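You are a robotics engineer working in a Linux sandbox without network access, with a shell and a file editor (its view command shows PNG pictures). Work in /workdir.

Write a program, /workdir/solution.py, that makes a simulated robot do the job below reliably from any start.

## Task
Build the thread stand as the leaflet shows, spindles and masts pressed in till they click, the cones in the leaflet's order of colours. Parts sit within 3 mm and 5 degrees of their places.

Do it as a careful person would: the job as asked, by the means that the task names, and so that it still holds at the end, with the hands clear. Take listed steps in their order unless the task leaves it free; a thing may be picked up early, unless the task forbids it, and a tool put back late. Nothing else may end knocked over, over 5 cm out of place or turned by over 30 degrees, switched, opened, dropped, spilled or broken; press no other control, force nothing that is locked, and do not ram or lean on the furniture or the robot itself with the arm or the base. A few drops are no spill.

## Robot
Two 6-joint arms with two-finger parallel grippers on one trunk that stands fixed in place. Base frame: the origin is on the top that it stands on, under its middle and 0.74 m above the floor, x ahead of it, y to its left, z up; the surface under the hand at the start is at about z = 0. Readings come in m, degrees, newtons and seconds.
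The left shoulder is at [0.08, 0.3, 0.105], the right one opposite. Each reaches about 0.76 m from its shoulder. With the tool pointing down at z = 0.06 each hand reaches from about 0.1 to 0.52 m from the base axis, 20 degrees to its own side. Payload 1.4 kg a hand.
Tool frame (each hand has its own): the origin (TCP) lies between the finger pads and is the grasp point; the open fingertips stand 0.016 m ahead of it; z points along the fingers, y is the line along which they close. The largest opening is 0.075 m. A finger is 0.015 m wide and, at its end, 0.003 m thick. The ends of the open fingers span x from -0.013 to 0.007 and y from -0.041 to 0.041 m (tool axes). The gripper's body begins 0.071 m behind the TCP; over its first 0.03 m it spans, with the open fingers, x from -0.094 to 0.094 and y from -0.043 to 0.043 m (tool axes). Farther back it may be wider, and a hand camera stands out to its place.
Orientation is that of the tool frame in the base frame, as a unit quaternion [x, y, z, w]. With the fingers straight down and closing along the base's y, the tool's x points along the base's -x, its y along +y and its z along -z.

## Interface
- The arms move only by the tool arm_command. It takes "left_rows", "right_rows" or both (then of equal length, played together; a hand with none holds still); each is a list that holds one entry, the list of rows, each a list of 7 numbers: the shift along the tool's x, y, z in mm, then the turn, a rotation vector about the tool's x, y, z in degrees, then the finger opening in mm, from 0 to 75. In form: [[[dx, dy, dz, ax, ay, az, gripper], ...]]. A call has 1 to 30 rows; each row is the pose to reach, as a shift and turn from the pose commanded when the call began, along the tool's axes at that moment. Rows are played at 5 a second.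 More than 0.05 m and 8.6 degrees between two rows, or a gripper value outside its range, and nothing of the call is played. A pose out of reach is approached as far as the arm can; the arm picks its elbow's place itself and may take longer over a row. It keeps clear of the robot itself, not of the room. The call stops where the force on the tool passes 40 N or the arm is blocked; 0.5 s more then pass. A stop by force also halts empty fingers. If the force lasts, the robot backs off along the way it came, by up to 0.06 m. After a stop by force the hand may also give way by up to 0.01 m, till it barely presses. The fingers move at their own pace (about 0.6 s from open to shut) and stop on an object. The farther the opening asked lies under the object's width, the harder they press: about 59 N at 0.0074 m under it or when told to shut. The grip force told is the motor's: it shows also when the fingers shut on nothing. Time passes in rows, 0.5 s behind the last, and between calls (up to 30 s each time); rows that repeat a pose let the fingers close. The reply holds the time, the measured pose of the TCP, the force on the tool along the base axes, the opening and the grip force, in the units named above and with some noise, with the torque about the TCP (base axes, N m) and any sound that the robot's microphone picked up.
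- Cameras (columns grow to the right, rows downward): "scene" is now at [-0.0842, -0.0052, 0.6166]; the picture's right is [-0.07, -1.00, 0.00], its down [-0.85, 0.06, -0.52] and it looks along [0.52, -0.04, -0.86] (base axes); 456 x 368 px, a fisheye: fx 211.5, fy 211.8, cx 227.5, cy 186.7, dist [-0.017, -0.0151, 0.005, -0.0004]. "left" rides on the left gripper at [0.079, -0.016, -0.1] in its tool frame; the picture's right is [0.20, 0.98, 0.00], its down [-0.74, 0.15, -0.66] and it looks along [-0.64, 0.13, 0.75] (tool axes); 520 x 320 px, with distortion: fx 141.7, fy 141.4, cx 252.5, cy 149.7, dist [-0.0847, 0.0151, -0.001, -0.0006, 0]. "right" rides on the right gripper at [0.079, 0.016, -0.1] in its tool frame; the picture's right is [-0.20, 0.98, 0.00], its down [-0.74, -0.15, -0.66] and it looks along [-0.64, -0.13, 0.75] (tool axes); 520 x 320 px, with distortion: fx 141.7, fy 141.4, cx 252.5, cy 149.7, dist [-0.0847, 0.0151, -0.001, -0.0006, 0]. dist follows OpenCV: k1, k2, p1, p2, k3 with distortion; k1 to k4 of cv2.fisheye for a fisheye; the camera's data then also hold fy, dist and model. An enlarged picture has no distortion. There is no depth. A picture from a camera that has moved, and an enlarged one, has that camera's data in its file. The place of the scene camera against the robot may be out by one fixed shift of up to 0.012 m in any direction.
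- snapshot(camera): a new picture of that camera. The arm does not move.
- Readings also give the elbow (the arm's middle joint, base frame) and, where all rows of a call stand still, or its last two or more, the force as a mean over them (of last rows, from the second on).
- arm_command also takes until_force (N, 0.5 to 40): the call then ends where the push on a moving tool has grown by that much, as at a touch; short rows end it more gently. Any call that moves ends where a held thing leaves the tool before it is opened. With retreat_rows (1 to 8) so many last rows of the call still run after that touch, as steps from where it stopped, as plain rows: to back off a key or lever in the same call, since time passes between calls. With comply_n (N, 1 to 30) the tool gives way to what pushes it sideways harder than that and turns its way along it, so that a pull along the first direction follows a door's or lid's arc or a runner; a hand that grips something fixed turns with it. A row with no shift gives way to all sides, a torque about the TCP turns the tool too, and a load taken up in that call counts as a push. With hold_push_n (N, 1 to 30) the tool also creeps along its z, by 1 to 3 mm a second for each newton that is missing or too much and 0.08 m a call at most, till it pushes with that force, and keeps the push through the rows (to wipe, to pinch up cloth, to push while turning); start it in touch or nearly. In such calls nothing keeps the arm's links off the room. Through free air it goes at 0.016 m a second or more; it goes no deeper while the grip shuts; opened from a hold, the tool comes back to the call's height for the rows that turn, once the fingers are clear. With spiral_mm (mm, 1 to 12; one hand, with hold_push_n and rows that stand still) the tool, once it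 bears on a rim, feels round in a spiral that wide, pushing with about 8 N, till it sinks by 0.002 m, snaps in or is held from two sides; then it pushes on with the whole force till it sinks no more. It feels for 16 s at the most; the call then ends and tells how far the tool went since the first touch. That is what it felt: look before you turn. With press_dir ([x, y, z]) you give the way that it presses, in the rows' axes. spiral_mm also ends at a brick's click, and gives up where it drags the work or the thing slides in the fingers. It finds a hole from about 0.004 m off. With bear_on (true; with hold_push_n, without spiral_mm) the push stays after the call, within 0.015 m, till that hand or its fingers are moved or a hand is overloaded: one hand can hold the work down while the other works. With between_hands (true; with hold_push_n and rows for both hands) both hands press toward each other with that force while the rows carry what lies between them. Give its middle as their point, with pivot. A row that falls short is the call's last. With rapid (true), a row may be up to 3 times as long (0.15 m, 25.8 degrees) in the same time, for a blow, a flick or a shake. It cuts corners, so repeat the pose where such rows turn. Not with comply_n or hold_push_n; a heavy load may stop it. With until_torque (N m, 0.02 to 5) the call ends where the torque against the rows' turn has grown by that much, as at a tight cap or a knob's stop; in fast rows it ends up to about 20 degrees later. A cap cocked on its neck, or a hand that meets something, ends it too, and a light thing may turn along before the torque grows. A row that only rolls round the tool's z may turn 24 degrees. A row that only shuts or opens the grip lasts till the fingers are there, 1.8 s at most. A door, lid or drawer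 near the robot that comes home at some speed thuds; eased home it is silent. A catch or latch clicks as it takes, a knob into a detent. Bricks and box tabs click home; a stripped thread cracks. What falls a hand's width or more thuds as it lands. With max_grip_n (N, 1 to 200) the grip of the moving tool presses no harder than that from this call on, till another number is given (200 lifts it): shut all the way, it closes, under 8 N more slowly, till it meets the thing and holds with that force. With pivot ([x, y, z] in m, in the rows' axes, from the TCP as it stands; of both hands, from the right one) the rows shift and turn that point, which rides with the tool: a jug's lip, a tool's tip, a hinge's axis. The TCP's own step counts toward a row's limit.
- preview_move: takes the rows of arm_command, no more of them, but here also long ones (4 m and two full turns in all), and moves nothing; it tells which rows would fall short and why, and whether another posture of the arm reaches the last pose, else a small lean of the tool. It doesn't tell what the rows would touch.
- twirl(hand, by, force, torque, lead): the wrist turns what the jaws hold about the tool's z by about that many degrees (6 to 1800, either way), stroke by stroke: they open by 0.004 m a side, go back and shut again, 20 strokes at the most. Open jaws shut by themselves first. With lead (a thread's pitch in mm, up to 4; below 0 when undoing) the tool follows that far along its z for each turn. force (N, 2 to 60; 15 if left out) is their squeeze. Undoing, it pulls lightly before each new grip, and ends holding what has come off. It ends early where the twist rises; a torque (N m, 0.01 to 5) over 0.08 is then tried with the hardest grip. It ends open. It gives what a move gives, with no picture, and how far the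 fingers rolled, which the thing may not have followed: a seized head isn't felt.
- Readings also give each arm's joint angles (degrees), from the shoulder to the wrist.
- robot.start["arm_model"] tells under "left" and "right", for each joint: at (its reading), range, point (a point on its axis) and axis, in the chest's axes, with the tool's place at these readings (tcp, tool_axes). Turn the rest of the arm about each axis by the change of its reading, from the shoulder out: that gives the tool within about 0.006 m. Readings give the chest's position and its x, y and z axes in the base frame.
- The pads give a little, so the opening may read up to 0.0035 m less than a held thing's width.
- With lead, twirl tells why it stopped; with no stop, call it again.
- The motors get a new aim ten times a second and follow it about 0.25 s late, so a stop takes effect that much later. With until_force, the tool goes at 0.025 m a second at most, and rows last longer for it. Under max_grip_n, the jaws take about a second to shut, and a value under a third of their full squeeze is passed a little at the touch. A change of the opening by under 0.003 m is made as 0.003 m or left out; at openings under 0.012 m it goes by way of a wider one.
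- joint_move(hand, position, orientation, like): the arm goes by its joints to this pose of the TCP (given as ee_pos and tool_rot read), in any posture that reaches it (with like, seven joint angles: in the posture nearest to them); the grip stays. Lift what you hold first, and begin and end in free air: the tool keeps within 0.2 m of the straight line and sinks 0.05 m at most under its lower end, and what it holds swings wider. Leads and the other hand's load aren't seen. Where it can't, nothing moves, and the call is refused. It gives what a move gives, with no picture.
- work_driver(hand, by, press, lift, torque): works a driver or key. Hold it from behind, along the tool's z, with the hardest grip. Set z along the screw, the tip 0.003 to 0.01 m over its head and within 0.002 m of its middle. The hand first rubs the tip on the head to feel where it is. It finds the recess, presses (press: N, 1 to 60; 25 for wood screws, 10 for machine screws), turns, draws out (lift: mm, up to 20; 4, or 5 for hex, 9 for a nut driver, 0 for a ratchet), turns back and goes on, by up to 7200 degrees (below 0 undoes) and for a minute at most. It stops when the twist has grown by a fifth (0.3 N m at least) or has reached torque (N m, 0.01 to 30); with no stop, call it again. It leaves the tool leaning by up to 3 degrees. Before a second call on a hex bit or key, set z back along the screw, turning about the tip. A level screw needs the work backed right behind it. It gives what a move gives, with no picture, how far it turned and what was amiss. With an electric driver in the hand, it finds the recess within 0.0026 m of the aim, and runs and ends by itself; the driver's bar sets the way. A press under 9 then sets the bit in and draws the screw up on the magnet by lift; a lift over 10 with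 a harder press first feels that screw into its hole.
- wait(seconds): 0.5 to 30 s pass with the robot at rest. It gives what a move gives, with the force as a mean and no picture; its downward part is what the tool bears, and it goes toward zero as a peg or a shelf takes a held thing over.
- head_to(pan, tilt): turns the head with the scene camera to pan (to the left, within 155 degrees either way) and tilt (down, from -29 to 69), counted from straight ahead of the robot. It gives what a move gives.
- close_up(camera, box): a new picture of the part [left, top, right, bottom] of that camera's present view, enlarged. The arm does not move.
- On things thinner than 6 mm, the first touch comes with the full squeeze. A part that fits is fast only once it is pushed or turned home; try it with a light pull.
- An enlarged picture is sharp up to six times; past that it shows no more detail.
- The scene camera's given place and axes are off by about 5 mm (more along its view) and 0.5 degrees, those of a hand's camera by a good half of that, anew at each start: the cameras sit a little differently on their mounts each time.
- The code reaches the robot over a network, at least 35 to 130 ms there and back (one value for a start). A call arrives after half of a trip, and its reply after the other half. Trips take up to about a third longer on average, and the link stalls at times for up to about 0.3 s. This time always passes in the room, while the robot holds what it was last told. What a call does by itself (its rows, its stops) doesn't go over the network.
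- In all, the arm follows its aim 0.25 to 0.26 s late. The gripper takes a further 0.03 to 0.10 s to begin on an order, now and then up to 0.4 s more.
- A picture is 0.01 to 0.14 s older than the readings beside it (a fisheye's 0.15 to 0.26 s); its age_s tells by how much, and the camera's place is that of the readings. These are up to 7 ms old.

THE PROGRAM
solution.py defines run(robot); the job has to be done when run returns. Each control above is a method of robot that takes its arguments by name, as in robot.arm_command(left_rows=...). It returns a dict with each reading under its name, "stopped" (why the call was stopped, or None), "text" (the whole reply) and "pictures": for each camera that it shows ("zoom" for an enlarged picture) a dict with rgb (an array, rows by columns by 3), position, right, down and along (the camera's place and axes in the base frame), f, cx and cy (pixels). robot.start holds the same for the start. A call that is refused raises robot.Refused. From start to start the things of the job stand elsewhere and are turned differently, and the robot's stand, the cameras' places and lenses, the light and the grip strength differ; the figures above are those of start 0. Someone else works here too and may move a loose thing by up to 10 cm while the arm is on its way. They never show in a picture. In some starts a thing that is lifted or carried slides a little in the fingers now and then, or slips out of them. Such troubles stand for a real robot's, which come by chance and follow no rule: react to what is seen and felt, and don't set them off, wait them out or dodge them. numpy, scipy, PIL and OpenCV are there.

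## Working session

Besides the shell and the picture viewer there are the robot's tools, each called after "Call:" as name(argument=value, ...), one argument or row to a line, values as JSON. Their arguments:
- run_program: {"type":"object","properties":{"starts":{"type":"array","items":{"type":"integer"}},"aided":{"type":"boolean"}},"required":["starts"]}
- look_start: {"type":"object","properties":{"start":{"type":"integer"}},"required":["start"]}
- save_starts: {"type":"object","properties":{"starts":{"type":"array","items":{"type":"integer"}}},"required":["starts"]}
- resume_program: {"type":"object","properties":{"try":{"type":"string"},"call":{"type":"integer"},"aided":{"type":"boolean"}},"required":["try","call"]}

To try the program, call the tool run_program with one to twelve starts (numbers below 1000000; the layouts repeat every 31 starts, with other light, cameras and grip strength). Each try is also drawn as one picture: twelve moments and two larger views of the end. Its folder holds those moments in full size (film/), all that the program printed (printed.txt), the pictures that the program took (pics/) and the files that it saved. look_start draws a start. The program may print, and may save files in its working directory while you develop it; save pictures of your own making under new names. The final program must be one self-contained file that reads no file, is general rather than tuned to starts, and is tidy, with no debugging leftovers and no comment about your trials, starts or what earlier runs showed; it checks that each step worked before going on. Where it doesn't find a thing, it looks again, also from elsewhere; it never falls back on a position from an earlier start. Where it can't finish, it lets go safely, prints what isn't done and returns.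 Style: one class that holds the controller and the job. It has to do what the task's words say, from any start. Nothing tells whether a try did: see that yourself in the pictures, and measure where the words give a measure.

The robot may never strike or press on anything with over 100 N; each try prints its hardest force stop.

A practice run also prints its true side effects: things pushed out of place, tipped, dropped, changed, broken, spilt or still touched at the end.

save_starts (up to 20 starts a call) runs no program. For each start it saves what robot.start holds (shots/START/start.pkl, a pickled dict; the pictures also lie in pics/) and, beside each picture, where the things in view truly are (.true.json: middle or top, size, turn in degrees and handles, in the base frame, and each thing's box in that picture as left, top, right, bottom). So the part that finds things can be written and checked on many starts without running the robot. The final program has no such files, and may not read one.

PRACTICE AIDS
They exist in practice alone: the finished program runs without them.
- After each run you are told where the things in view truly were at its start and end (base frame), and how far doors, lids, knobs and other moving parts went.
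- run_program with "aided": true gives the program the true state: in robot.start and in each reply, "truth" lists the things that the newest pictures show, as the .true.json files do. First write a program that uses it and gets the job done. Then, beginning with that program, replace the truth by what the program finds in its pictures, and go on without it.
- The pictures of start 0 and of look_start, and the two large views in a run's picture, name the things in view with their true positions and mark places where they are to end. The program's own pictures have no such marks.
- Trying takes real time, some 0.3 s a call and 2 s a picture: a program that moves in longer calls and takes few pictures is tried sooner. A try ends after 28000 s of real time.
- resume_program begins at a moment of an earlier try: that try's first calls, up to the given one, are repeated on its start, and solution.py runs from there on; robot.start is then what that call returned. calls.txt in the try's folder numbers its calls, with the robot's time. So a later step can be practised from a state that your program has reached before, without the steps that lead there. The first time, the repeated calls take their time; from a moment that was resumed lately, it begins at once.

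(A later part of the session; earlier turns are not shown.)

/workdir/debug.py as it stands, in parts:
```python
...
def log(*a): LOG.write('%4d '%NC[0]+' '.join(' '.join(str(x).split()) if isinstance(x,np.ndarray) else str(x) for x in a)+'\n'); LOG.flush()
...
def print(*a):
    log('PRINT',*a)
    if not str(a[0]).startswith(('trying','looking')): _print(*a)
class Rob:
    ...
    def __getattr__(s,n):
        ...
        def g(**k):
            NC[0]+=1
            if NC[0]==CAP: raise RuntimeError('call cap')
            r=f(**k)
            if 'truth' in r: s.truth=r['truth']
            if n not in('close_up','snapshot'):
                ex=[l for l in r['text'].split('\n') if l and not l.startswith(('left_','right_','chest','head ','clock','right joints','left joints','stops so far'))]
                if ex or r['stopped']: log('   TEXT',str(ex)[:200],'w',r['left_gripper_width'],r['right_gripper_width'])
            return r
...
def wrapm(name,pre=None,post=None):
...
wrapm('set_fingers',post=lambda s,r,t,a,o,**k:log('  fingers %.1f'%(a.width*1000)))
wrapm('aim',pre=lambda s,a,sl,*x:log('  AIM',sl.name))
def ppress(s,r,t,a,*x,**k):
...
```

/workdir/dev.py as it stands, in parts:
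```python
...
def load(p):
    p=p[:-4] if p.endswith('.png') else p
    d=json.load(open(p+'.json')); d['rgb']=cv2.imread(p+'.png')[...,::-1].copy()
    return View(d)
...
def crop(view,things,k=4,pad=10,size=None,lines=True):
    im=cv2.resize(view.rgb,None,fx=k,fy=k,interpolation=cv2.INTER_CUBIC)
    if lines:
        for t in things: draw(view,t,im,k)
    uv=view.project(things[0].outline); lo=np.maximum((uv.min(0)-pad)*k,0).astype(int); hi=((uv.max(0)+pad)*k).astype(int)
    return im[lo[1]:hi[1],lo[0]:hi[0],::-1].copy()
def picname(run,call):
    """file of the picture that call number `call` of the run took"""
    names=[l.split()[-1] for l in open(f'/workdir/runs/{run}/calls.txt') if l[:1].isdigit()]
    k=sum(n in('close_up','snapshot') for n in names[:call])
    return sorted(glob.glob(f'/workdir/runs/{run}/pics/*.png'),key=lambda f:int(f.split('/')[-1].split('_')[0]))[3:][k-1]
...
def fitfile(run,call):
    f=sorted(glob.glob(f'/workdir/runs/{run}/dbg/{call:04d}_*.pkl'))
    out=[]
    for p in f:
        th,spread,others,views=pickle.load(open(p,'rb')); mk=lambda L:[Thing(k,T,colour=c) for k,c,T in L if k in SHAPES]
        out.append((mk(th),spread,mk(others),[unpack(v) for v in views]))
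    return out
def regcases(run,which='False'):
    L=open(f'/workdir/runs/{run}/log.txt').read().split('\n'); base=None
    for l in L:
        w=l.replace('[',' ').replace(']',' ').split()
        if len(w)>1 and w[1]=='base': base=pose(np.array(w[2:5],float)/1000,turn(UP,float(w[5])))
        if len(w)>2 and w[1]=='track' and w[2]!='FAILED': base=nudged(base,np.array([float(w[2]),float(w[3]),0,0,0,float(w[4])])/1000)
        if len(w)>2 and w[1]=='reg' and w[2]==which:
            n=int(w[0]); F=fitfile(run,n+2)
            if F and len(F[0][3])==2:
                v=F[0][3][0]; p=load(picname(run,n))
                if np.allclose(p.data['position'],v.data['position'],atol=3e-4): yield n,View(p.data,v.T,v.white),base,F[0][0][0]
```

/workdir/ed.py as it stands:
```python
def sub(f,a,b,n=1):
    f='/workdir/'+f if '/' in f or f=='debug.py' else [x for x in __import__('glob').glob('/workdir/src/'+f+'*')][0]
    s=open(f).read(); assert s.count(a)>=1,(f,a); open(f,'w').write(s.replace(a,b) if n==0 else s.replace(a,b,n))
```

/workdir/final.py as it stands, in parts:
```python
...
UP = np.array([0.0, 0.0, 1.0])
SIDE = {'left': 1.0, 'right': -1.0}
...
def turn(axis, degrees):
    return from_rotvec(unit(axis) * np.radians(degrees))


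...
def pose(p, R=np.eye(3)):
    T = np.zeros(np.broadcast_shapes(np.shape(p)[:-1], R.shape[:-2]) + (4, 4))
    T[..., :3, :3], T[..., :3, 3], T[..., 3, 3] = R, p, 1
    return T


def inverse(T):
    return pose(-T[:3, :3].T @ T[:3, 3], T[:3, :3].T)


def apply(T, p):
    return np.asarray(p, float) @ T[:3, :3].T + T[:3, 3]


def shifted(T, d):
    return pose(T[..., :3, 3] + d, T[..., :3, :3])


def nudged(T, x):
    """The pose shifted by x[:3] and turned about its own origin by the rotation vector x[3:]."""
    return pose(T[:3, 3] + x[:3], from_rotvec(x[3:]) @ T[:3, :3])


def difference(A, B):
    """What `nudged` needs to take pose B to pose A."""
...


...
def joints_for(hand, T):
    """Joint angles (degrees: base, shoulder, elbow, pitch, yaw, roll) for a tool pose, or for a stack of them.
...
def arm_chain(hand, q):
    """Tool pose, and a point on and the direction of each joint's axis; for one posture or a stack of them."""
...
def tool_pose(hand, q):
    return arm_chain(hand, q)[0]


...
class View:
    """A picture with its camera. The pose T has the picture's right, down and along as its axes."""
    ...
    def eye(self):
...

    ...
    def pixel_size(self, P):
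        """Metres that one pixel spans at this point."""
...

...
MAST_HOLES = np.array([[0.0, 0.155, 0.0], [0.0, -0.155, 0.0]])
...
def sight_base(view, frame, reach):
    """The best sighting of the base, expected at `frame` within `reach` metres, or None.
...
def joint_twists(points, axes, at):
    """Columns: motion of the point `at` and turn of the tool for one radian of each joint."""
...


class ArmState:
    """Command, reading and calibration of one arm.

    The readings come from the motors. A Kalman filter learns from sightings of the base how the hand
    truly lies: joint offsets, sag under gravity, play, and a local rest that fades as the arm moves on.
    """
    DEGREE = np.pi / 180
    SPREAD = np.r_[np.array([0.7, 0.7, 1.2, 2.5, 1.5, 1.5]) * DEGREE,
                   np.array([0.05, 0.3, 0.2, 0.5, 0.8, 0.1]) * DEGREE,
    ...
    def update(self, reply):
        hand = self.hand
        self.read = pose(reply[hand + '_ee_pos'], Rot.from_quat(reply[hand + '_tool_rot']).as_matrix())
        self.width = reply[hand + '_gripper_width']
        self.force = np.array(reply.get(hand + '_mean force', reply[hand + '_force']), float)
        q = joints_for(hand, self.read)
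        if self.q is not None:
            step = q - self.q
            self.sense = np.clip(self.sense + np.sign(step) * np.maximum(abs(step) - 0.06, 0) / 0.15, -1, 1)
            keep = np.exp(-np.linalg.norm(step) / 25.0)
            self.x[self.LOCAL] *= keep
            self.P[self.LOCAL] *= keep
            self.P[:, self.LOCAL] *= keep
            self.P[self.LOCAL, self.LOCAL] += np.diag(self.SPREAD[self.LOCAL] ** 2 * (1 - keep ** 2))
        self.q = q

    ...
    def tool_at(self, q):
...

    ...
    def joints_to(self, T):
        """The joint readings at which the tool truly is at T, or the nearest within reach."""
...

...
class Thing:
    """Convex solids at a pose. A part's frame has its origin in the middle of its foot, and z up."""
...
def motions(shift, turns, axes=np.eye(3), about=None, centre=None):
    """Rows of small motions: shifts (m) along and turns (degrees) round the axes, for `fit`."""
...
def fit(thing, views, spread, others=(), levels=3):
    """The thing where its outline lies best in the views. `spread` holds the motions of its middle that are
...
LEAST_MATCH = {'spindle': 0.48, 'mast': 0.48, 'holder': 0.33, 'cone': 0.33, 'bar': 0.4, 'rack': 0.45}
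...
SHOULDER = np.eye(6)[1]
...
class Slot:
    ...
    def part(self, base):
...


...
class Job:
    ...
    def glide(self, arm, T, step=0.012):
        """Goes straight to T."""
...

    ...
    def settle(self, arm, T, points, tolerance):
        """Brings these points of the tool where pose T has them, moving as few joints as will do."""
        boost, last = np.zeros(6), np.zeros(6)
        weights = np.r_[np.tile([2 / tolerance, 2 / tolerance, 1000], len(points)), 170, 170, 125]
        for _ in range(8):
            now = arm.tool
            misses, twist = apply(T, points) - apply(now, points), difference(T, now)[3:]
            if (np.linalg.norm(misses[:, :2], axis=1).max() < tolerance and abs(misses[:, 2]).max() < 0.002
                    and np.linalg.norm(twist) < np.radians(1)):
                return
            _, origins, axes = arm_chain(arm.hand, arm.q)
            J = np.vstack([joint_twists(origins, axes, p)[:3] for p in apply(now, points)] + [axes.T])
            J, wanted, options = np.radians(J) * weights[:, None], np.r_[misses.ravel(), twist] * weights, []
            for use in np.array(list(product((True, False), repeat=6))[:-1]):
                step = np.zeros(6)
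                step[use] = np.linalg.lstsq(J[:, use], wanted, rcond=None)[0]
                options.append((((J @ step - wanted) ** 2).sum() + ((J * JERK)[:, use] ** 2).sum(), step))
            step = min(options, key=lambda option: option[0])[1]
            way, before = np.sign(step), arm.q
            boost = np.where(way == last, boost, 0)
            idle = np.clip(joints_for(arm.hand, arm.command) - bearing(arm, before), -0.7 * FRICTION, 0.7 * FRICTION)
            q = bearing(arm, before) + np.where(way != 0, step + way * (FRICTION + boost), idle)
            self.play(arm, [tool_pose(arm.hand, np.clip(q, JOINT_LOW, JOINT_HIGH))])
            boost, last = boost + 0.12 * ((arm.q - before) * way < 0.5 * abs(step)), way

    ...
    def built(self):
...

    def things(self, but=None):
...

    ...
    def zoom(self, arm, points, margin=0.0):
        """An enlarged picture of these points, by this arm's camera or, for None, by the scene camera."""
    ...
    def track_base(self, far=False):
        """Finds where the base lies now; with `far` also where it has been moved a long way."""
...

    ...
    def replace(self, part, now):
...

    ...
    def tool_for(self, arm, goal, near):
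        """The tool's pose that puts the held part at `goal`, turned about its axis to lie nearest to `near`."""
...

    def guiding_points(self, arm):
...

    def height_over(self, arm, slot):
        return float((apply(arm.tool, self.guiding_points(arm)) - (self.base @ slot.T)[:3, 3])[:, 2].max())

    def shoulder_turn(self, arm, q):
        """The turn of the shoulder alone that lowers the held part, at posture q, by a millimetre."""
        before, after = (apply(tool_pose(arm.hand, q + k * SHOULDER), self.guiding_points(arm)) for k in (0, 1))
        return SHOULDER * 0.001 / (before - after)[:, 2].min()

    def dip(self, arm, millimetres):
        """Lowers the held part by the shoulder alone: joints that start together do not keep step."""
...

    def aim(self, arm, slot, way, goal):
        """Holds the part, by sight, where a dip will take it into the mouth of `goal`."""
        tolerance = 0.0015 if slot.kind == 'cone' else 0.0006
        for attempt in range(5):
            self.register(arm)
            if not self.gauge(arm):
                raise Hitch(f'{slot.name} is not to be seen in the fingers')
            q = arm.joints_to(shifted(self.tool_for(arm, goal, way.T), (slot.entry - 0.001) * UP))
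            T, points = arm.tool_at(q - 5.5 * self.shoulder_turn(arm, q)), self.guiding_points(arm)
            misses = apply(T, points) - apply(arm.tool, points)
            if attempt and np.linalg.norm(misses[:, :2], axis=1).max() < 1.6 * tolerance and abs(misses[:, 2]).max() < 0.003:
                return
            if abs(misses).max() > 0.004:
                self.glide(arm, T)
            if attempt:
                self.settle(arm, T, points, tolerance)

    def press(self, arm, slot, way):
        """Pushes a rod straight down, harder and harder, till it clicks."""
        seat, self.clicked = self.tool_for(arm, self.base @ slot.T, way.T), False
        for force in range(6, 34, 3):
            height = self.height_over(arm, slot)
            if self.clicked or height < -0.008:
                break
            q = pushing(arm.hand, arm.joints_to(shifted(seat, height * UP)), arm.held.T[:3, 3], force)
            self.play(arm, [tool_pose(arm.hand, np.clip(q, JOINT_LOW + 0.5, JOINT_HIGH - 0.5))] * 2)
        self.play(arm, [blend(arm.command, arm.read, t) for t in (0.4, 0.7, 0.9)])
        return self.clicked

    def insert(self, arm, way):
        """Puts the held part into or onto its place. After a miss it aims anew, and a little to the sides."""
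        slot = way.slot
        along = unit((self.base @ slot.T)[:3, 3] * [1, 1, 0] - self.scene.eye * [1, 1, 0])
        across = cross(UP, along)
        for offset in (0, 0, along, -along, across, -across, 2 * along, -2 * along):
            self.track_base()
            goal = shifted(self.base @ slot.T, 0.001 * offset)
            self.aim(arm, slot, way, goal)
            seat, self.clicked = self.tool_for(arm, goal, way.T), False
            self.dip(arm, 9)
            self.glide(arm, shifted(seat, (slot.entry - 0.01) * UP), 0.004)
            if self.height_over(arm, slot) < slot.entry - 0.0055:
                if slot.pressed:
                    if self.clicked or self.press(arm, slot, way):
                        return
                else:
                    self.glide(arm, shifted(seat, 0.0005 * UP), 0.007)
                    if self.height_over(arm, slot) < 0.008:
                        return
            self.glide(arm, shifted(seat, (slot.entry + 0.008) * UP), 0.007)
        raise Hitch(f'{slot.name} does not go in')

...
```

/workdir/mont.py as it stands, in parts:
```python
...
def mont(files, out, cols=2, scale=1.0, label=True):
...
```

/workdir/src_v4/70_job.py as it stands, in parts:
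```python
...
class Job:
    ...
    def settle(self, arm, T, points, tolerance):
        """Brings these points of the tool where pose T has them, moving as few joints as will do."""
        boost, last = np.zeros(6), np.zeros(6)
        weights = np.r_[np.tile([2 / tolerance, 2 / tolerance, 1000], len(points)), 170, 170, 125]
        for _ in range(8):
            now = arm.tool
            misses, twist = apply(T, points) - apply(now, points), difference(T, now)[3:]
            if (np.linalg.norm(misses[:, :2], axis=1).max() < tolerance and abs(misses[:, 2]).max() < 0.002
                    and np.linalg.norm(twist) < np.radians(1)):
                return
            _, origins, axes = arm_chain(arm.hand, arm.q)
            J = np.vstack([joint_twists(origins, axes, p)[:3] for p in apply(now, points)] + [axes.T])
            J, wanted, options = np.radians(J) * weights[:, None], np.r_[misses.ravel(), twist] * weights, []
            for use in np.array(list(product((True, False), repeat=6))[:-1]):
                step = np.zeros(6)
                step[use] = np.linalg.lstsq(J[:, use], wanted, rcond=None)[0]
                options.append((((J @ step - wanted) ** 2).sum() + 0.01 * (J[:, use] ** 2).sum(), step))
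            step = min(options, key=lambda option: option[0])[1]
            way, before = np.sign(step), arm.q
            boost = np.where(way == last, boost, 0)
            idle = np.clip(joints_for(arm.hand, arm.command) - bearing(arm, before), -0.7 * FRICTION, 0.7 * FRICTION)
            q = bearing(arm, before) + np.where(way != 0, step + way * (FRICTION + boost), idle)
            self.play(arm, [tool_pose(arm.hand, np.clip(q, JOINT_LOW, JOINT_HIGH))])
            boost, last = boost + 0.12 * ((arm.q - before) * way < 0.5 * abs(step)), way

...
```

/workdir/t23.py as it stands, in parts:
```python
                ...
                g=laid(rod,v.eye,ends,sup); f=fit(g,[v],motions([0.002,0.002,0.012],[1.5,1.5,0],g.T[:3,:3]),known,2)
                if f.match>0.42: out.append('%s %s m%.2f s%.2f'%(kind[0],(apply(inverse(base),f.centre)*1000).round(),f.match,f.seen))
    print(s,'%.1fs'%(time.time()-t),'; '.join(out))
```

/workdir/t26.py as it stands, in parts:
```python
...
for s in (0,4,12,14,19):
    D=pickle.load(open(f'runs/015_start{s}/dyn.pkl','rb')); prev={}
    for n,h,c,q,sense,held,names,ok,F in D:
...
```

```bash
cd /workdir && awk '$1>=1001 && $1<=1200' runs/015_start0/log.txt | sed 's/  */ /g' | cut -c1-150 | grep -v "reg\|settle" | head -70
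```

```text
1001 found bar navy [244.5 -96.9 15.9] lean 1 match 0.60 seen 0.96 TE [ 4.5 1.2 -8.1] 180
1001 === bar navy -> the guide bar 1s cost 6.4 left [245. -97. 16.] lean 1 grip 40/14 | take 1.2 p[245. -32. 23.] hd -90 tilt 40 open 46 | put 0.9 p[3
1003 travel left p[245. 16. 80.] hd -90 tilt 40 err [ 1.8 1.9 -2.1] 0.1s
1006 fit bar d [-2.3 -0.6 3.7] [ 1. -0.1 0.6] m 0.64 s 0.95 dr [-0.3 0.8 0.4] nv 2 c [242.3 -97.6 19.6] lean 0.6 TE [ 2.2 0.5 -4.4] 180
1006 fit bar d [-0.9 -0. 2.5] [0.3 6.8 0.3] m 0.51 s 0.94 dr [-3. -0. 0.5] nv 2 c [241.4 -97.7 22.8] lean 83.5 TE [ 1.4 0.5 -1.2] 180
1006 fit bar d [ 0.1 -0. 0. ] [0.1 0.1 0. ] m 0.66 s 0.95 dr [-0.3 0.9 0.3] nv 2 c [242.3 -97.6 19.7] lean 179.4 TE [ 2.3 0.5 -4.3] 180
1006 fit bar d [-0.8 -0.1 3.9] [0.3 6.8 0.3] m 0.51 s 0.94 dr [-3. -0. 0.5] nv 2 c [241.4 -97.7 22.8] lean 96.5 TE [ 1.4 0.5 -1.2] 180
1007 glide [242. 3.6 70.9] err [ 0.4 1.4 -1.9] F [-0.3 0.8 0. ] w 47.1
1008 glide [241.9 -32.9 28.2] err [-1.7 2.5 -2.8] F [-1.9 2.9 -0.3] w 47.1
1010 fingers 21.7
1011 glide [242.8 -34. 68.4] err [ 0.1 -1.3 -4.5 0.8 -1.4 -2.7] F [ 0.4 0. -3.1] w 21.7
1012 travel left p[370. -33. 214.] hd -90 tilt 40 err [-2.3 -1.6 -1.1] 0.1s
1015 fit bar d [ 0.1 -3.9 4.9] [-0.9 0.3 -0.9] m 0.68 s 0.76 dr [ 0.2 -0.2 0.1] nv 2 c [ 367.9 -102.2 209.6] lean 1.1 TE [-0.1 0.6 -0.4] 179
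1016 travel left p[369. -30. 210.] hd -89 tilt 39 err [ 0.4 -1.7 -7. ] 0.0s
1019 fit bar d [ 0.3 -0.6 -0.5] [-0.2 0.1 -0.2] m 0.70 s 0.78 dr [0.7 0. 0. ] nv 2 c [370.9 -99.3 198. ] lean 1.1 TE [ 0.9 0.4 -1. ] 179
1020 AIM the guide bar
1023 fit bar d [ 0.1 -0. -0.1] [ 0. -0. 0.] m 0.72 s 0.78 dr [-0. -0.1 0. ] nv 2 c [371.7 -99.4 197.8] lean 1.2 TE [ 1.7 0.3 -1.2] 179
1024 glide [368.6 -29.3 196.9] err [-0.8 -0.5 -5.2 0.5 -0.5 -4.2] F [ 1.9 -1.1 0.8] w 21.7
1027 fit bar d [ 0.5 -0.1 -0.2] [-0. -0.1 0.1] m 0.68 s 0.78 dr [0.2 0.1 0.2] nv 2 c [372.2 -97.6 187.5] lean 0.2 TE [ 1.2 0.2 -1.5] 179
1028 glide [368.3 -29.1 197.1] err [ 1.4 -0.6 -3.8 1. -0.6 -3.3] F [ 1.4 -1.3 -0.3] w 21.7
1039 fit bar d [ 0.4 0.1 -0.4] [ 0.2 -0.2 0.2] m 0.71 s 0.78 dr [ 0. 0.1 -0. ] nv 2 c [370.3 -97.7 192.8] lean 0.2 TE [ 1.3 0.1 -1.2] 180
1040 glide [368.2 -29.2 183.2] err [ 1.8 -1.1 9.4 1.4 -1.2 6. ] F [ 2.9 -0.8 4. ] w 21.7
1041 glide [368.2 -29.2 201.2] err [ 0.2 0.1 1.3 -0.4 0.1 1.1] F [-4.2 1.1 -2.6] w 21.7
1042 AIM the guide bar
1045 fit bar d [-0.5 -0.1 -0.4] [ 0.5 0.2 -0.2] m 0.73 s 0.78 dr [-0. -0.1 -0.1] nv 2 c [370. -96.9 196.8] lean 0.5 TE [ 1. -0.2 -1.2] 179
1046 glide [368.4 -29.1 197. ] err [-0. -0.5 -6.1 0.1 -0.5 -3.9] F [ 3.3 -1.7 0.1] w 21.7
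1049 fit bar d [0. 0. 0.] [0. 0. 0.] m 0.68 s 0.77 dr [0. 0. 0.] nv 2 c [370.9 -97.8 187.6] lean 0.4 TE [ 1.8 -0.1 -1.4] 179
1050 glide [368.4 -29.1 197. ] err [-0.4 -0.4 -3.6 -0.1 -0.4 -1.9] F [-1.3 -0.3 -2.6] w 21.7
1056 fit bar d [ 0.4 0. -0.4] [ 0.1 -0.1 0.1] m 0.72 s 0.76 dr [0. 0. 0.] nv 2 c [371.1 -97.4 190.3] lean 0.4 TE [ 2.1 0.3 -1.7] 179
1060 fit bar d [ 0. 0. -0.] [0. 0. 0.] m 0.72 s 0.76 dr [0. 0. 0.] nv 2 c [371. -97.2 191.1] lean 0.3 TE [ 2. -0.4 -1.9] 179
1061 glide [368.2 -29. 183.2] err [ 0.3 -0.9 9.3 1.3 -0.9 5.9] F [ 2.3 -1. 2.1] w 21.7
1062 glide [368.2 -29. 201.2] err [-0.7 0.3 1.6 -0.3 0.3 0.7] F [-2.9 1.4 -1.7] w 21.7
1063 AIM the guide bar
1066 fit bar d [ 0.1 -0. -0.7] [ 0.6 -0. 0.1] m 0.74 s 0.77 dr [-0.1 -0.1 -0. ] nv 2 c [370.2 -96.9 196.6] lean 0.5 TE [ 1.1 -0.1 -1.4] 179
1067 glide [369.1 -29.1 197.1] err [-0.5 -0.8 1.2 -0. -0.8 1. ] F [ 1.1 -1.6 1.5] w 21.7
1070 fit bar d [ 0.1 -0. -0. ] [0. 0. 0.] m 0.74 s 0.77 dr [0.1 0.1 0.1] nv 2 c [371.5 -97.9 193.1] lean 0.1 TE [ 1.4 -0.2 -1.9] 180
1071 glide [369.1 -29.1 183.2] err [ 0.7 -1.2 8.1 0.6 -1.2 5.3] F [ 2.4 -1.5 2.5] w 21.7
1072 glide [369.1 -29.1 201.2] err [-1.4 0.2 0.8 -0.4 0.2 0.5] F [-3.7 1.9 -2.4] w 21.7
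1073 AIM the guide bar
1076 fit bar d [-0.1 0.3 -0.6] [0.9 0.2 0.1] m 0.74 s 0.78 dr [-0.2 -0.1 -0.1] nv 2 c [371. -97.1 196.2] lean 0.8 TE [ 2. -0.3 -1.8] 179
1077 glide [367.3 -28.8 196.7] err [ 1.7 -0.4 -9.7 1.4 -0.4 -6.7] F [ 3.2 -2.2 1. ] w 21.7
1080 fit bar d [-0. -0.1 0.1] [-0.1 -0. -0. ] m 0.69 s 0.78 dr [0.2 0. 0.2] nv 2 c [371.2 -97.5 184.1] lean 0.8 TE [ 1.1 0.3 -1.9] 179
1081 glide [367.3 -28.8 196.7] err [ 0.3 -0.1 -6.5 0.2 -0.1 -4.5] F [ 4.5 -4.2 1.8] w 21.7
1090 fit bar d [0. 0. 0.] [ 0. -0. 0.] m 0.71 s 0.78 dr [-0. -0. -0.] nv 2 c [370.7 -96.5 191.7] lean 0.3 TE [ 1.7 0.3 -2.3] 179
1099 fit bar d [0. 0. 0.] [0. 0. 0.] m 0.72 s 0.78 dr [0. 0. 0.] nv 2 c [369.1 -96.8 192.4] lean 0.3 TE [ 2.1 -0.1 -1.6] 180
1108 fit bar d [0. 0. 0.] [0. 0. 0.] m 0.72 s 0.78 dr [0. 0. 0.] nv 2 c [369.6 -96.6 192.3] lean 0.3 TE [ 1.6 0.1 -1.7] 180
1109 glide [367.3 -28.8 182.6] err [ 0.9 -1. 10.5 0.8 -1. 5.7] F [ 2. -2. 4.3] w 21.7
1110 glide [367.3 -28.8 200.6] err [-1.3 -0.1 1. -0.3 -0.1 0.6] F [-2.8 1.4 -2.8] w 21.7
1111 AIM the guide bar
1114 fit bar d [ 0.1 -0. -0.6] [0.7 0.1 0. ] m 0.72 s 0.78 dr [-0.2 -0.1 0. ] nv 2 c [369.6 -96.7 196.1] lean 0.6 TE [ 1.5 0.1 -0.9] 179
1115 glide [368.4 -27.9 196.3] err [-1.7 -1.2 -4.8 -0.6 -1.2 -2.2] F [ 3.4 -2.1 0.2] w 21.7
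1118 fit bar d [-0.5 -0.1 -0.1] [-0. 0.2 -0.2] m 0.69 s 0.78 dr [-0.1 -0.1 -0.2] nv 2 c [368.9 -97.9 188.9] lean 0.8 TE [ 0.9 -0.1 -1.1] 179
1119 glide [368.6 -27.8 196.4] err [ 0.1 -0.8 -3.9 0.2 -0.8 -3.4] F [ 2. -1.1 -0.2] w 21.7
1127 fit bar d [-0.2 0.3 0.1] [ 0.1 -0.1 0.1] m 0.71 s 0.78 dr [0. 0. 0.1] nv 2 c [370.8 -95.8 192. ] lean 0.1 TE [ 0.8 -0. -2. ] 179
1128 glide [368.8 -28. 182.2] err [ 0.7 -0.4 10.2 0.8 -0.4 6.3] F [ 3.2 -1.7 2.9] w 21.7
1129 glide [368.8 -28. 200.2] err [-0.5 0.6 1.6 -0.1 0.6 0.5] F [-3.2 2.4 -2.9] w 21.7
1130 AIM the guide bar
1133 fit bar d [ 0.4 0.2 -0.6] [ 0.6 -0.2 0.2] m 0.74 s 0.77 dr [-0.3 -0.2 -0.1] nv 2 c [371. -95.6 196.8] lean 0.6 TE [ 0.9 0.2 -1.2] 179
1134 glide [368.3 -30.1 196.1] err [-0.2 -0.2 0.9 -0.2 -0.2 0.5] F [ 0.1 0.3 -0.5] w 21.7
1137 fit bar d [ 0.1 -0. -0. ] [ 0. -0. 0.] m 0.72 s 0.77 dr [ 0.2 0. -0. ] nv 2 c [370.5 -98. 192.7] lean 0.2 TE [ 0.5 -0.2 -1.3] 180
1138 glide [368.3 -30.1 182.1] err [ 0.5 -0.5 9.4 0.5 -0.5 5.2] F [ 4.2 -1.8 3.9] w 21.7
1139 glide [368.3 -30.1 200.1] err [ 0.6 0.3 0.5 0.4 0.3 -0.5] F [-3.6 2.8 -3. ] w 21.7
1140 AIM the guide bar
1143 fit bar d [ 0.2 -0.1 -1.3] [1.1 0.1 0. ] m 0.73 s 0.79 dr [0.1 0. 0. ] nv 2 c [371.2 -98.2 194.9] lean 0.9 TE [ 1.1 -0.4 -1.1] 179
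1144 glide [370.2 -29.1 196.1] err [-2.1 -1.8 -6.6 -0.2 -1.8 -3.8] F [ 2.9 -1.8 0.4] w 21.7
1147 fit bar d [-0. 0.1 0.3] [-0.1 -0.1 0. ] m 0.69 s 0.79 dr [ 0. -0. 0.1] nv 2 c [371.3 -99.1 186.8] lean 0.6 TE [ 1.3 -0.3 -2.2] 179
1148 glide [370.3 -29.2 195.9] err [-0. -0.5 -5.1 0.4 -0.5 -3.6] F [ 5.9 -3. 0.9] w 21.7
1159 fit bar d [-0.5 -0. -0. ] [-0. 0.2 -0.2] m 0.73 s 0.78 dr [ 0. -0. 0.] nv 2 c [372.3 -97.2 192.8] lean 0.5 TE [ 1.3 -0.5 -1.2] 180
1163 fit bar d [0.5 0.1 0.1] [-0. -0.1 0.2] m 0.74 s 0.79 dr [-0.1 -0.1 -0. ] nv 2 c [372.8 -97.1 193.1] lean 0.3 TE [ 1.8 -0.4 -1.9] 180
1164 glide [370.3 -29.3 181.8] err [ 0.4 -1. 10.1 0.5 -1. 5.8] F [ 2.5 -1.7 2.8] w 21.7
```

```bash
cd /workdir && python3 -c "
from dev import *
ims=[]
for run,call in (('015_start0',1006),('015_start0',1023),('015_start14',None)):
    if call is None:
        call=int(sorted(glob.glob('runs/015_start14/dbg/*bar.pkl'))[-3].split('/')[-1][:4])
    (th,f),sp,o,views=fitfile(run,call)[0]
    for v in views:
        c=crop(v,[f],k=2,pad=8,lines=False); print(c.shape); 
        if c.shape[0]>c.shape[1]: c=np.ascontiguousarray(np.rot90(c))
        c=cv2.resize(c,None,fx=760/c.shape[1],fy=760/c.shape[1]); ims.append(c[:330])
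mont(ims,'view/m.png',2,1.0)
"
```

```text
(511, 241, 3)
(153, 843, 3)
(591, 578, 3)
(138, 885, 3)
(636, 558, 3)
(168, 883, 3)
```

View /workdir/view/m.png

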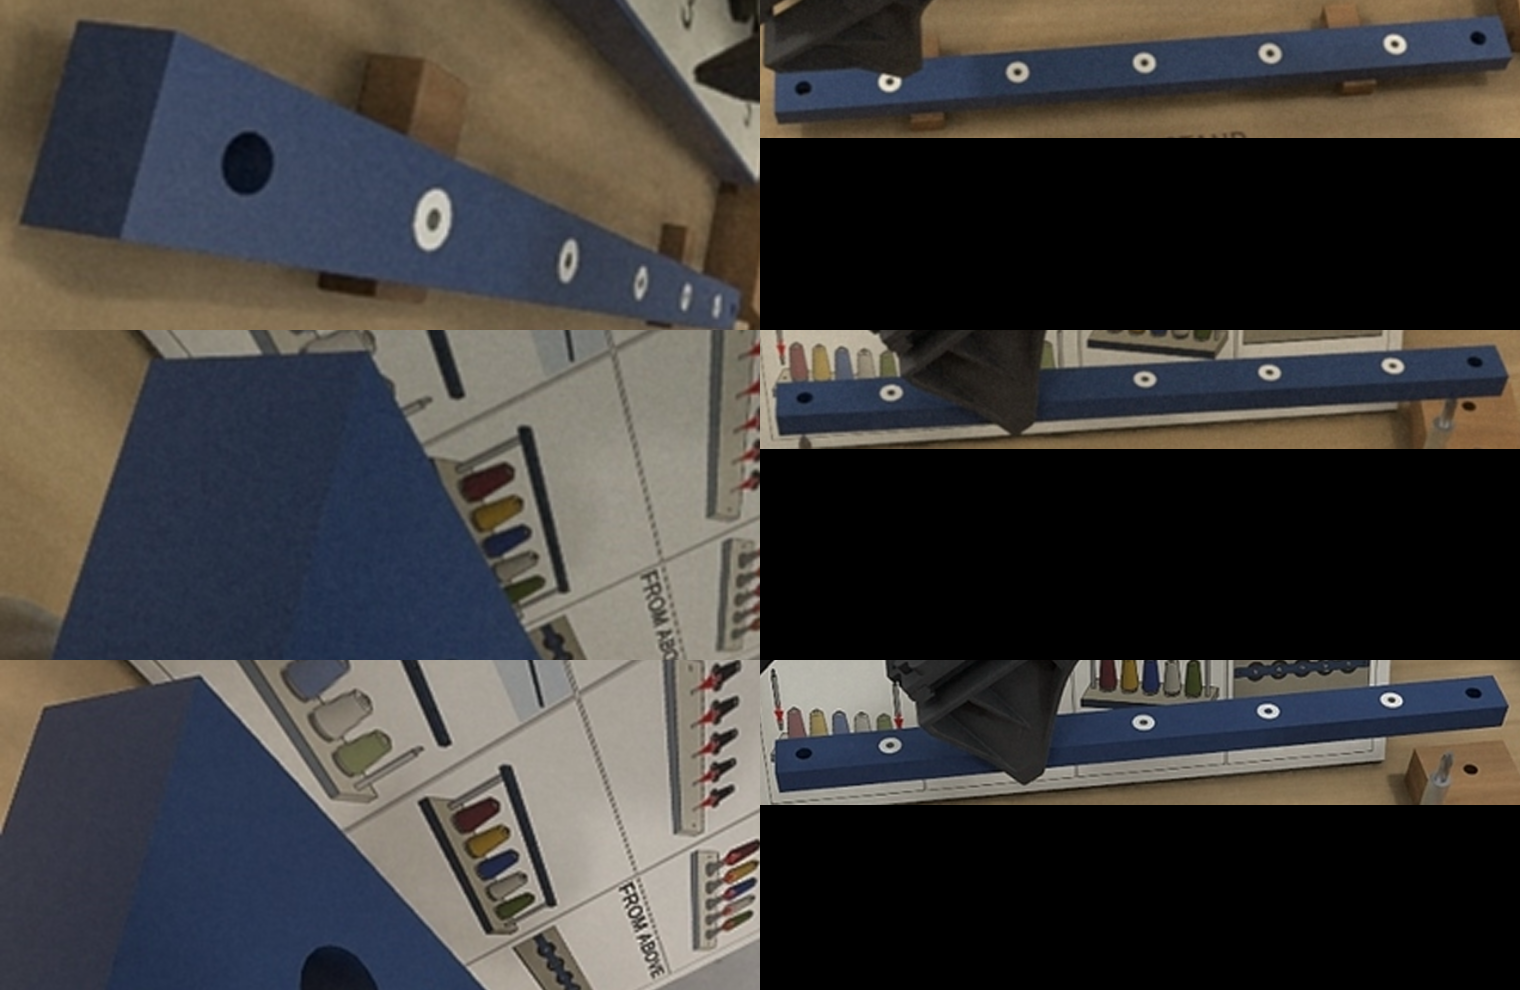

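```bash
cd /workdir && cat > t29.py <<'E'
from dev import *
np.set_printoptions(precision=1,suppress=True,linewidth=220,sign=' ')
for s in (0,4,12,14,19):
    run=f'015_start{s}'; L=open(f'runs/{run}/log.txt').read().split('\n')
    F=fitfile(run,int(sorted(glob.glob(f'runs/{run}/dbg/*spindle.pkl'))[-1].split('/')[-1][:4]))[0]; far=F[3][-1]
    base=None; seen=set()
    for l in L:
        w=l.replace('[',' ').replace(']',' ').split()
        if len(w)>1 and w[1]=='base': base=pose(np.array(w[2:5],float)/1000,turn(UP,float(w[5])))
        if 'insp mast' in l and w[0] not in seen:
            seen.add(w[0]); n=int(w[0]); p=load(picname(run,n)); v=View(p.data,far.T,far.white)
            sg=sight_base(View(load(picname(run,n-1)).data,far.T,far.white),base,0.006); b=far.T@inverse(sg.view.T)@base
            def misses(x): return sg.misses(far.T, nudged(base, np.array([x[0], x[1], 0, 0, 0, x[2]])))
            x=least_squares(misses,np.zeros(3),x_scale=0.01).x; b=nudged(base, np.array([x[0], x[1], 0, 0, 0, x[2]]))
            out=[]
            for h in MAST_HOLES[:sum(('insp mast' in k and k.split()[0]==w[0]) for k in L)]:
                m=Thing('mast',b@pose(h-0.016*UP)); f=fit(m,[v],motions(np.zeros(3),[1,1,0],about=apply(b,h),centre=m.centre),[Thing('base',b)])
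                out.append('%s m%.2f s%.2f'%((apply(f.T,[0,0,.168])-apply(m.T,[0,0,.168]))[:2]*1000,f.match,f.seen))
            print(s,n,'px %.2f'%(v.pixel_size(b[:3,3])*1000),*out)
E
python3 t29.py
```

```text
0 706 px 0.82 [ 0.6  1.4] m0.74 s0.79Traceback (most recent call last):
  File "/workdir/t29.py", line 12, in <module>
    sg=sight_base(View(load(picname(run,n-1)).data,far.T,far.white),base,0.006); b=far.T@inverse(sg.view.T)@base
                                                                                                 ^^^^^^^
AttributeError: 'NoneType' object has no attribute 'view'
```

```bash
cd /workdir && python3 - <<'E'
from ed import sub
sub('./t29.py',"base,0.006); b=far.T@inverse(sg.view.T)@base","base,0.006) or sg")
E
python3 t29.py
```

```text
0 706 px 0.82 [ 0.6  1.4] m0.74 s0.79
0 753 px 0.92 [ 0.4  0.8] m0.72 s0.79 [ 0.6 -0.3] m0.65 s0.79
0 822 px 0.98 [ 0.1  1.3] m0.71 s0.78 [ 0.4  1. ] m0.67 s0.76
0 892 px 0.98 [ 0.2  1.3] m0.72 s0.78 [-0.1  0.7] m0.67 s0.76
0 911 px 0.92 [ 0.2  1.2] m0.73 s0.80 [-0.   0.5] m0.68 s0.77
0 919 px 0.92 [ 0.3  1.2] m0.74 s0.79 [-0.   0.6] m0.70 s0.77
0 941 px 0.92 [ 0.3  1.2] m0.74 s0.79 [-0.   0.5] m0.69 s0.77
0 949 px 0.92 [ 0.2  1.2] m0.74 s0.79 [ 0.1  0.4] m0.67 s0.77
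0 999 px 0.92 [ 0.1  0.8] m0.74 s0.77 [-0.8  0.5] m0.66 s0.73
0 1378 px 0.92 [ 1.2 -4.9] m0.66 s0.78 [-0.8 -1. ] m0.64 s0.77
0 1428 px 0.98 [ 4.6 -4.1] m0.75 s0.76 [-0.3 -0.4] m0.65 s0.76
0 1460 px 0.92 [ 0.8 -4.6] m0.65 s0.77 [ 0.  -0.6] m0.66 s0.77
4 687 px 0.81 [ 0.  1.] m0.66 s0.78
4 725 px 0.91 [-0.3  0.9] m0.68 s0.79 [ 0.8 -0.4] m0.67 s0.79
4 799 px 0.97 [-1.8 -0.3] m0.60 s0.75 [ 0.5 -0.8] m0.61 s0.77
12 717 px 0.80 [ 1.8  0.1] m0.67 s0.80
12 854 px 0.91 [ 1.  0.] m0.69 s0.79 [ 0.9 -0.6] m0.66 s0.79
12 870 px 0.91 [ 1.  0.] m0.68 s0.79 [ 0.9 -0.6] m0.66 s0.79
12 919 px 0.97 [ 1.  -1.1] m0.60 s0.77 [-0.6 -0.7] m0.59 s0.77
14 701 px 0.81 [-0.1  1.2] m0.68 s0.77
14 736 px 0.91 [-0.6  0.9] m0.71 s0.77 [-1.6 -0.1] m0.66 s0.75
14 781 px 0.97 [ 0.   0.4] m0.62 s0.78 [-0.5 -0.4] m0.62 s0.77
19 842 px 0.80 [-0.5  0.6] m0.65 s0.77
19 1182 px 0.91 [ 0.5  0. ] m0.71 s0.80 [ 0.9  0.6] m0.70 s0.76
19 1251 px 0.97 [ 1.1 -0.5] m0.64 s0.79 [-0.6  0.4] m0.59 s0.75
```

```bash
cd /workdir && python3 - <<'E'
from ed import sub
sub('35','''        self.read = pose(reply[hand + '_ee_pos'], Rot.from_quat(reply[hand + '_tool_rot']).as_matrix())
        self.width = reply[hand + '_gripper_width']
        self.force = np.array(reply.get(hand + '_mean force', reply[hand + '_force']), float)
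        q = joints_for(hand, self.read)
''','''        read = pose(reply[hand + '_ee_pos'], Rot.from_quat(reply[hand + '_tool_rot']).as_matrix())
        q = posture(hand, read, reply[hand + '_joint angles'])
        self.read, self.width = tool_pose(hand, q), reply[hand + '_gripper_width']
''')
sub('35','''class ArmState:''','''def posture(hand, T, angles):
    """The six joint angles that agree best with the rounded readings of the tool's pose and of the joints."""
    q = (np.delete(angles, 2) - [0, 0, 0, 0, 90, 0]) * [-SIDE[hand], 1, 1, 1, SIDE[hand], -SIDE[hand]]
    tool, points, axes = arm_chain(hand, q)
    weights = np.repeat([700.0, 50.0], 3)
    J = np.radians(joint_twists(points, axes, tool[:3, 3])) * weights[:, None]
    return q + np.linalg.solve(J.T @ J + np.eye(6), J.T @ (difference(T, tool) * weights))


class ArmState:''')
sub('70','''    def height_over(self, arm, slot):
        return float((apply(arm.tool, self.guiding_points(arm)) - (self.base @ slot.T)[:3, 3])[:, 2].max())
''','''    def heights_over(self, arm, slot):
        return (apply(arm.tool, self.guiding_points(arm)) - (self.base @ slot.T)[:3, 3])[:, 2]

    def on_pins(self, slot, doubt):
        """The bar's place on the masts' pins as they stand; the masts may lean by about `doubt` degrees."""
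        offsets = []
        for hole, mast in zip(apply(self.base, MAST_HOLES), [part for part in self.built() if part.kind == 'mast']):
            spread = motions(np.zeros(3), [0.3 + doubt, doubt, 0], about=hole, centre=mast.centre)
            now = fit(mast, [self.zoom(None, mast.points(), 0.012)], spread, self.things())
            offsets.append(apply(now.T - mast.T, [0, 0, mast.height]) * (now.match > LEAST_MATCH['mast']))
        yaw = (offsets[1] - offsets[0]) @ self.base[:3, 0] / np.ptp(MAST_HOLES[:, 1])
        return nudged(self.base @ slot.T, np.r_[np.mean(offsets, axis=0)[:2], 0, 0, 0, yaw])
''')
sub('70','''        tolerance = 0.0015 if slot.kind == 'cone' else 0.0006
''','''        tolerance = 0.0015 if slot.kind == 'cone' else 0.0007 if slot.kind == 'bar' else 0.0005
''')
sub('70','''            q = arm.joints_to(shifted(self.tool_for(arm, goal, way.T), (slot.entry - 0.001) * UP))
            T, points = arm.tool_at(q - 5.5 * self.shoulder_turn(arm, q)), self.guiding_points(arm)
            misses = apply(T, points) - apply(arm.tool, points)
            if attempt and np.linalg.norm(misses[:, :2], axis=1).max() < 1.6 * tolerance and abs(misses[:, 2]).max() < 0.003:
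                return
            if abs(misses).max() > 0.004:
                self.glide(arm, T)
            if attempt:
                self.settle(arm, T, points, tolerance)
''','''            q = arm.joints_to(shifted(self.tool_for(arm, goal, way.T), (slot.entry + 0.002) * UP))
            height = np.clip(1000 * (self.heights_over(arm, slot).mean() - slot.entry), 4.5, 7)
            T, points = arm.tool_at(q - (height - 2) * self.shoulder_turn(arm, q)), self.guiding_points(arm)
            misses = apply(T, points) - apply(arm.tool, points)
            if attempt and np.linalg.norm(misses[:, :2], axis=1).max() < 1.4 * tolerance and abs(misses[:, 2]).max() < 0.003:
                return
            if abs(misses).max() > 0.004:
                self.glide(arm, T)
            self.settle(arm, T, points, tolerance)
''')
sub('70','''            height = self.height_over(arm, slot)
''','''            height = self.heights_over(arm, slot)[0]
''')
sub('70','''        for offset in (0, 0, along, -along, across, -across, 2 * along, -2 * along):
            self.track_base()
            goal = shifted(self.base @ slot.T, 0.001 * offset)
''','''        for tries, offset in enumerate((0, 0, -along, along, across, -across, -2 * along, 2 * along)):
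            self.track_base()
            goal = self.on_pins(slot, 0.1 + 0.1 * tries) if slot.kind == 'bar' else self.base @ slot.T
            goal = shifted(goal, 0.001 * offset)
''')
sub('70','''            self.dip(arm, 9)
''','''            self.dip(arm, 1000 * (self.heights_over(arm, slot).mean() - slot.entry) + 4.5)
''')
sub('70','''self.height_over(arm, slot) < slot.entry''','''self.heights_over(arm, slot).max() < slot.entry''')
sub('70','''self.height_over(arm, slot) < 0.008''','''self.heights_over(arm, slot).max() < 0.008''')
sub('70','''abs(misses[:, 2]).max() < 0.002
                    and''','''abs(misses[:, 2]).max() < 0.003
                    and''')
sub('70','''0.01 * (J[:, use] ** 2).sum()''','',0) if False else None
sub('70','''        return SHOULDER * 0.001 / (before - after)[:, 2].min()''','''        return SHOULDER * 0.001 / (before - after)[:, 2].mean()''')
sub('debug.py','''            if 'truth' in r: s.truth=r['truth']
''','''            if 'truth' in r: s.truth=r['truth']
            if 'left_force' in r:
                for a in JOB[0].arms: a.force=np.array(r[a.hand+'_force'])
''')
sub('debug.py',"wrapm('aim',","""def pdip(s,r,t,a,*x):
    log('  dip',AIMED[0],'->',offs(s,a))
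def offs(s,a):
    sl,way=AIMED[1:]; P=s.guiding_points(a); return ((apply(a.tool,P)-apply(shifted(s.tool_for(a,s.base@sl.T,way.T),sl.entry*UP),P))*1000).ravel()
AIMED=[0,0,0]
def paim(s,r,t,a,sl,way,*x): AIMED[1:]=sl,way; AIMED[0]=offs(s,a)
wrapm('dip',post=pdip); wrapm('aim',post=paim)
wrapm('on_pins',post=lambda s,r,t,sl,d:log('  pins',(apply(r,MAST_HOLES)-apply(s.base@sl.T,MAST_HOLES))[:,:2].ravel()*1000))
wrapm('aim',""")
E
cat > t30.py <<'E'
from dev import *
np.set_printoptions(precision=3,suppress=True,linewidth=220,sign=' ')
R=pickle.load(open('runs/016_start19/raw.pkl','rb')); E=[]
for n,name,r,c in R:
    if name!='pic':
        for h in SIDE:
            T=pose(r[h+'_ee_pos'],Rot.from_quat(r[h+'_tool_rot']).as_matrix()); q=posture(h,T,r[h+'_joint angles'])
            q0=(np.delete(r[h+'_joint angles'], 2) - [0, 0, 0, 0, 90, 0]) * [-SIDE[h], 1, 1, 1, SIDE[h], -SIDE[h]]
            d=difference(tool_pose(h,q),T); E.append(np.r_[q-q0,d[:3]*1000,np.degrees(d[3:])])
E=np.array(E); print(E.mean(0)); print(E.std(0)); print(abs(E).max(0))
E
python3 t30.py; awk '$1>=250 && $1<=262' runs/015_start4/log.txt | sed 's/  */ /g' | cut -c1-190; awk '$1>=239 && $1<=253' runs/015_start12/log.txt | sed 's/  */ /g' | cut -c1-190
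```

```text
[-0.005 -0.003 -0.009 -0.003 -0.    -0.     0.003  0.    -0.006 -0.001  0.007 -0.001]
[ 0.031  0.028  0.025  0.025  0.022  0.023  0.014  0.016  0.017  0.049  0.032  0.035]
[ 0.082  0.084  0.08   0.078  0.075  0.072  0.047  0.058  0.049  0.119  0.112  0.115]
 250 === holder black -> holder 1 1s cost 3.6 left [460. 66. 30.] lean 0 grip 20/33 | take 0.0 p[458. 67. 39.] hd -30 tilt 20 open 47 | put 3.4 p[369. 22. 63.] hd -80 tilt 20
 252 travel left p[436. 80. 109.] hd -30 tilt 20 err [-0.7 -0.2 1.4] 0.1s
 253 reg True [ 1. -1.7 1. ] 3
 255 fit holder d [-0.1 -0. 0.3] [0.1 0.1 0. ] m 0.59 s 0.95 dr [-0.1 -0. -0.3] nv 2 c [459.8 66.1 30.7] lean 0.3 TE [-0.7 -0.1 -0.3] 0
 256 glide [441.1 76.6 91.5] err [-0.9 0.8 -0.1] F [-1. 0.7 -0.1] w 47.0
 257 glide [458. 67. 38.7] err [-1.7 0.5 -1. ] F [ 1. -1.3 1.6] w 47.0
 258 settle 1 [ 1.2 -0.8 0.6]
 259 fingers 0.0
 259 PRINT trying again: the fingers did not close on the holder
 260 fingers 47.0
 239 === holder black -> holder 1 1s cost 3.6 left [473. 41. 31.] lean 0 grip 20/33 | take 0.0 p[472. 42. 39.] hd -29 tilt 20 open 47 | put 3.3 p[355. -24. 63.] hd -81 tilt 20
 241 travel left p[449. 55. 110.] hd -29 tilt 20 err [0.4 1.3 1.7] 0.1s
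 242 reg True [ 0.4 -0.2 0.8] 0
 244 fit holder d [-0. 0. -0.1] [0.1 0.5 0. ] m 0.63 s 0.96 dr [-0.2 0.3 0.3] nv 2 c [473.6 41. 30.8] lean 0.2 TE [-0.5 0. -0.2] 0
 245 glide [454.9 51.6 92. ] err [-0.8 0.7 1.9] F [ 0.5 -0.6 1.4] w 47.0
 246 glide [471.9 42. 39.2] err [-1.8 0.8 0.1] F [-2.1 1.4 -0.9] w 47.0
 248 settle 2 [ 0.8 0.5 -0.8]
 249 fingers 22.2
 250 glide [473. 41.1 80.2] err [ 0. 0. -0.5] F [-5.7 2.9 -2.7] w 22.9
 251 TEXT ['stopped in row 1 (left hand): the held thing left the tool; the commanded pose is now the measured one'] w 0.0 0.0296
 251 PRINT trying again: the left arm stopped: stopped in row 1 (left hand): the held thing left the tool; the commanded pose is now the measured one
 252 fingers 47.5
```

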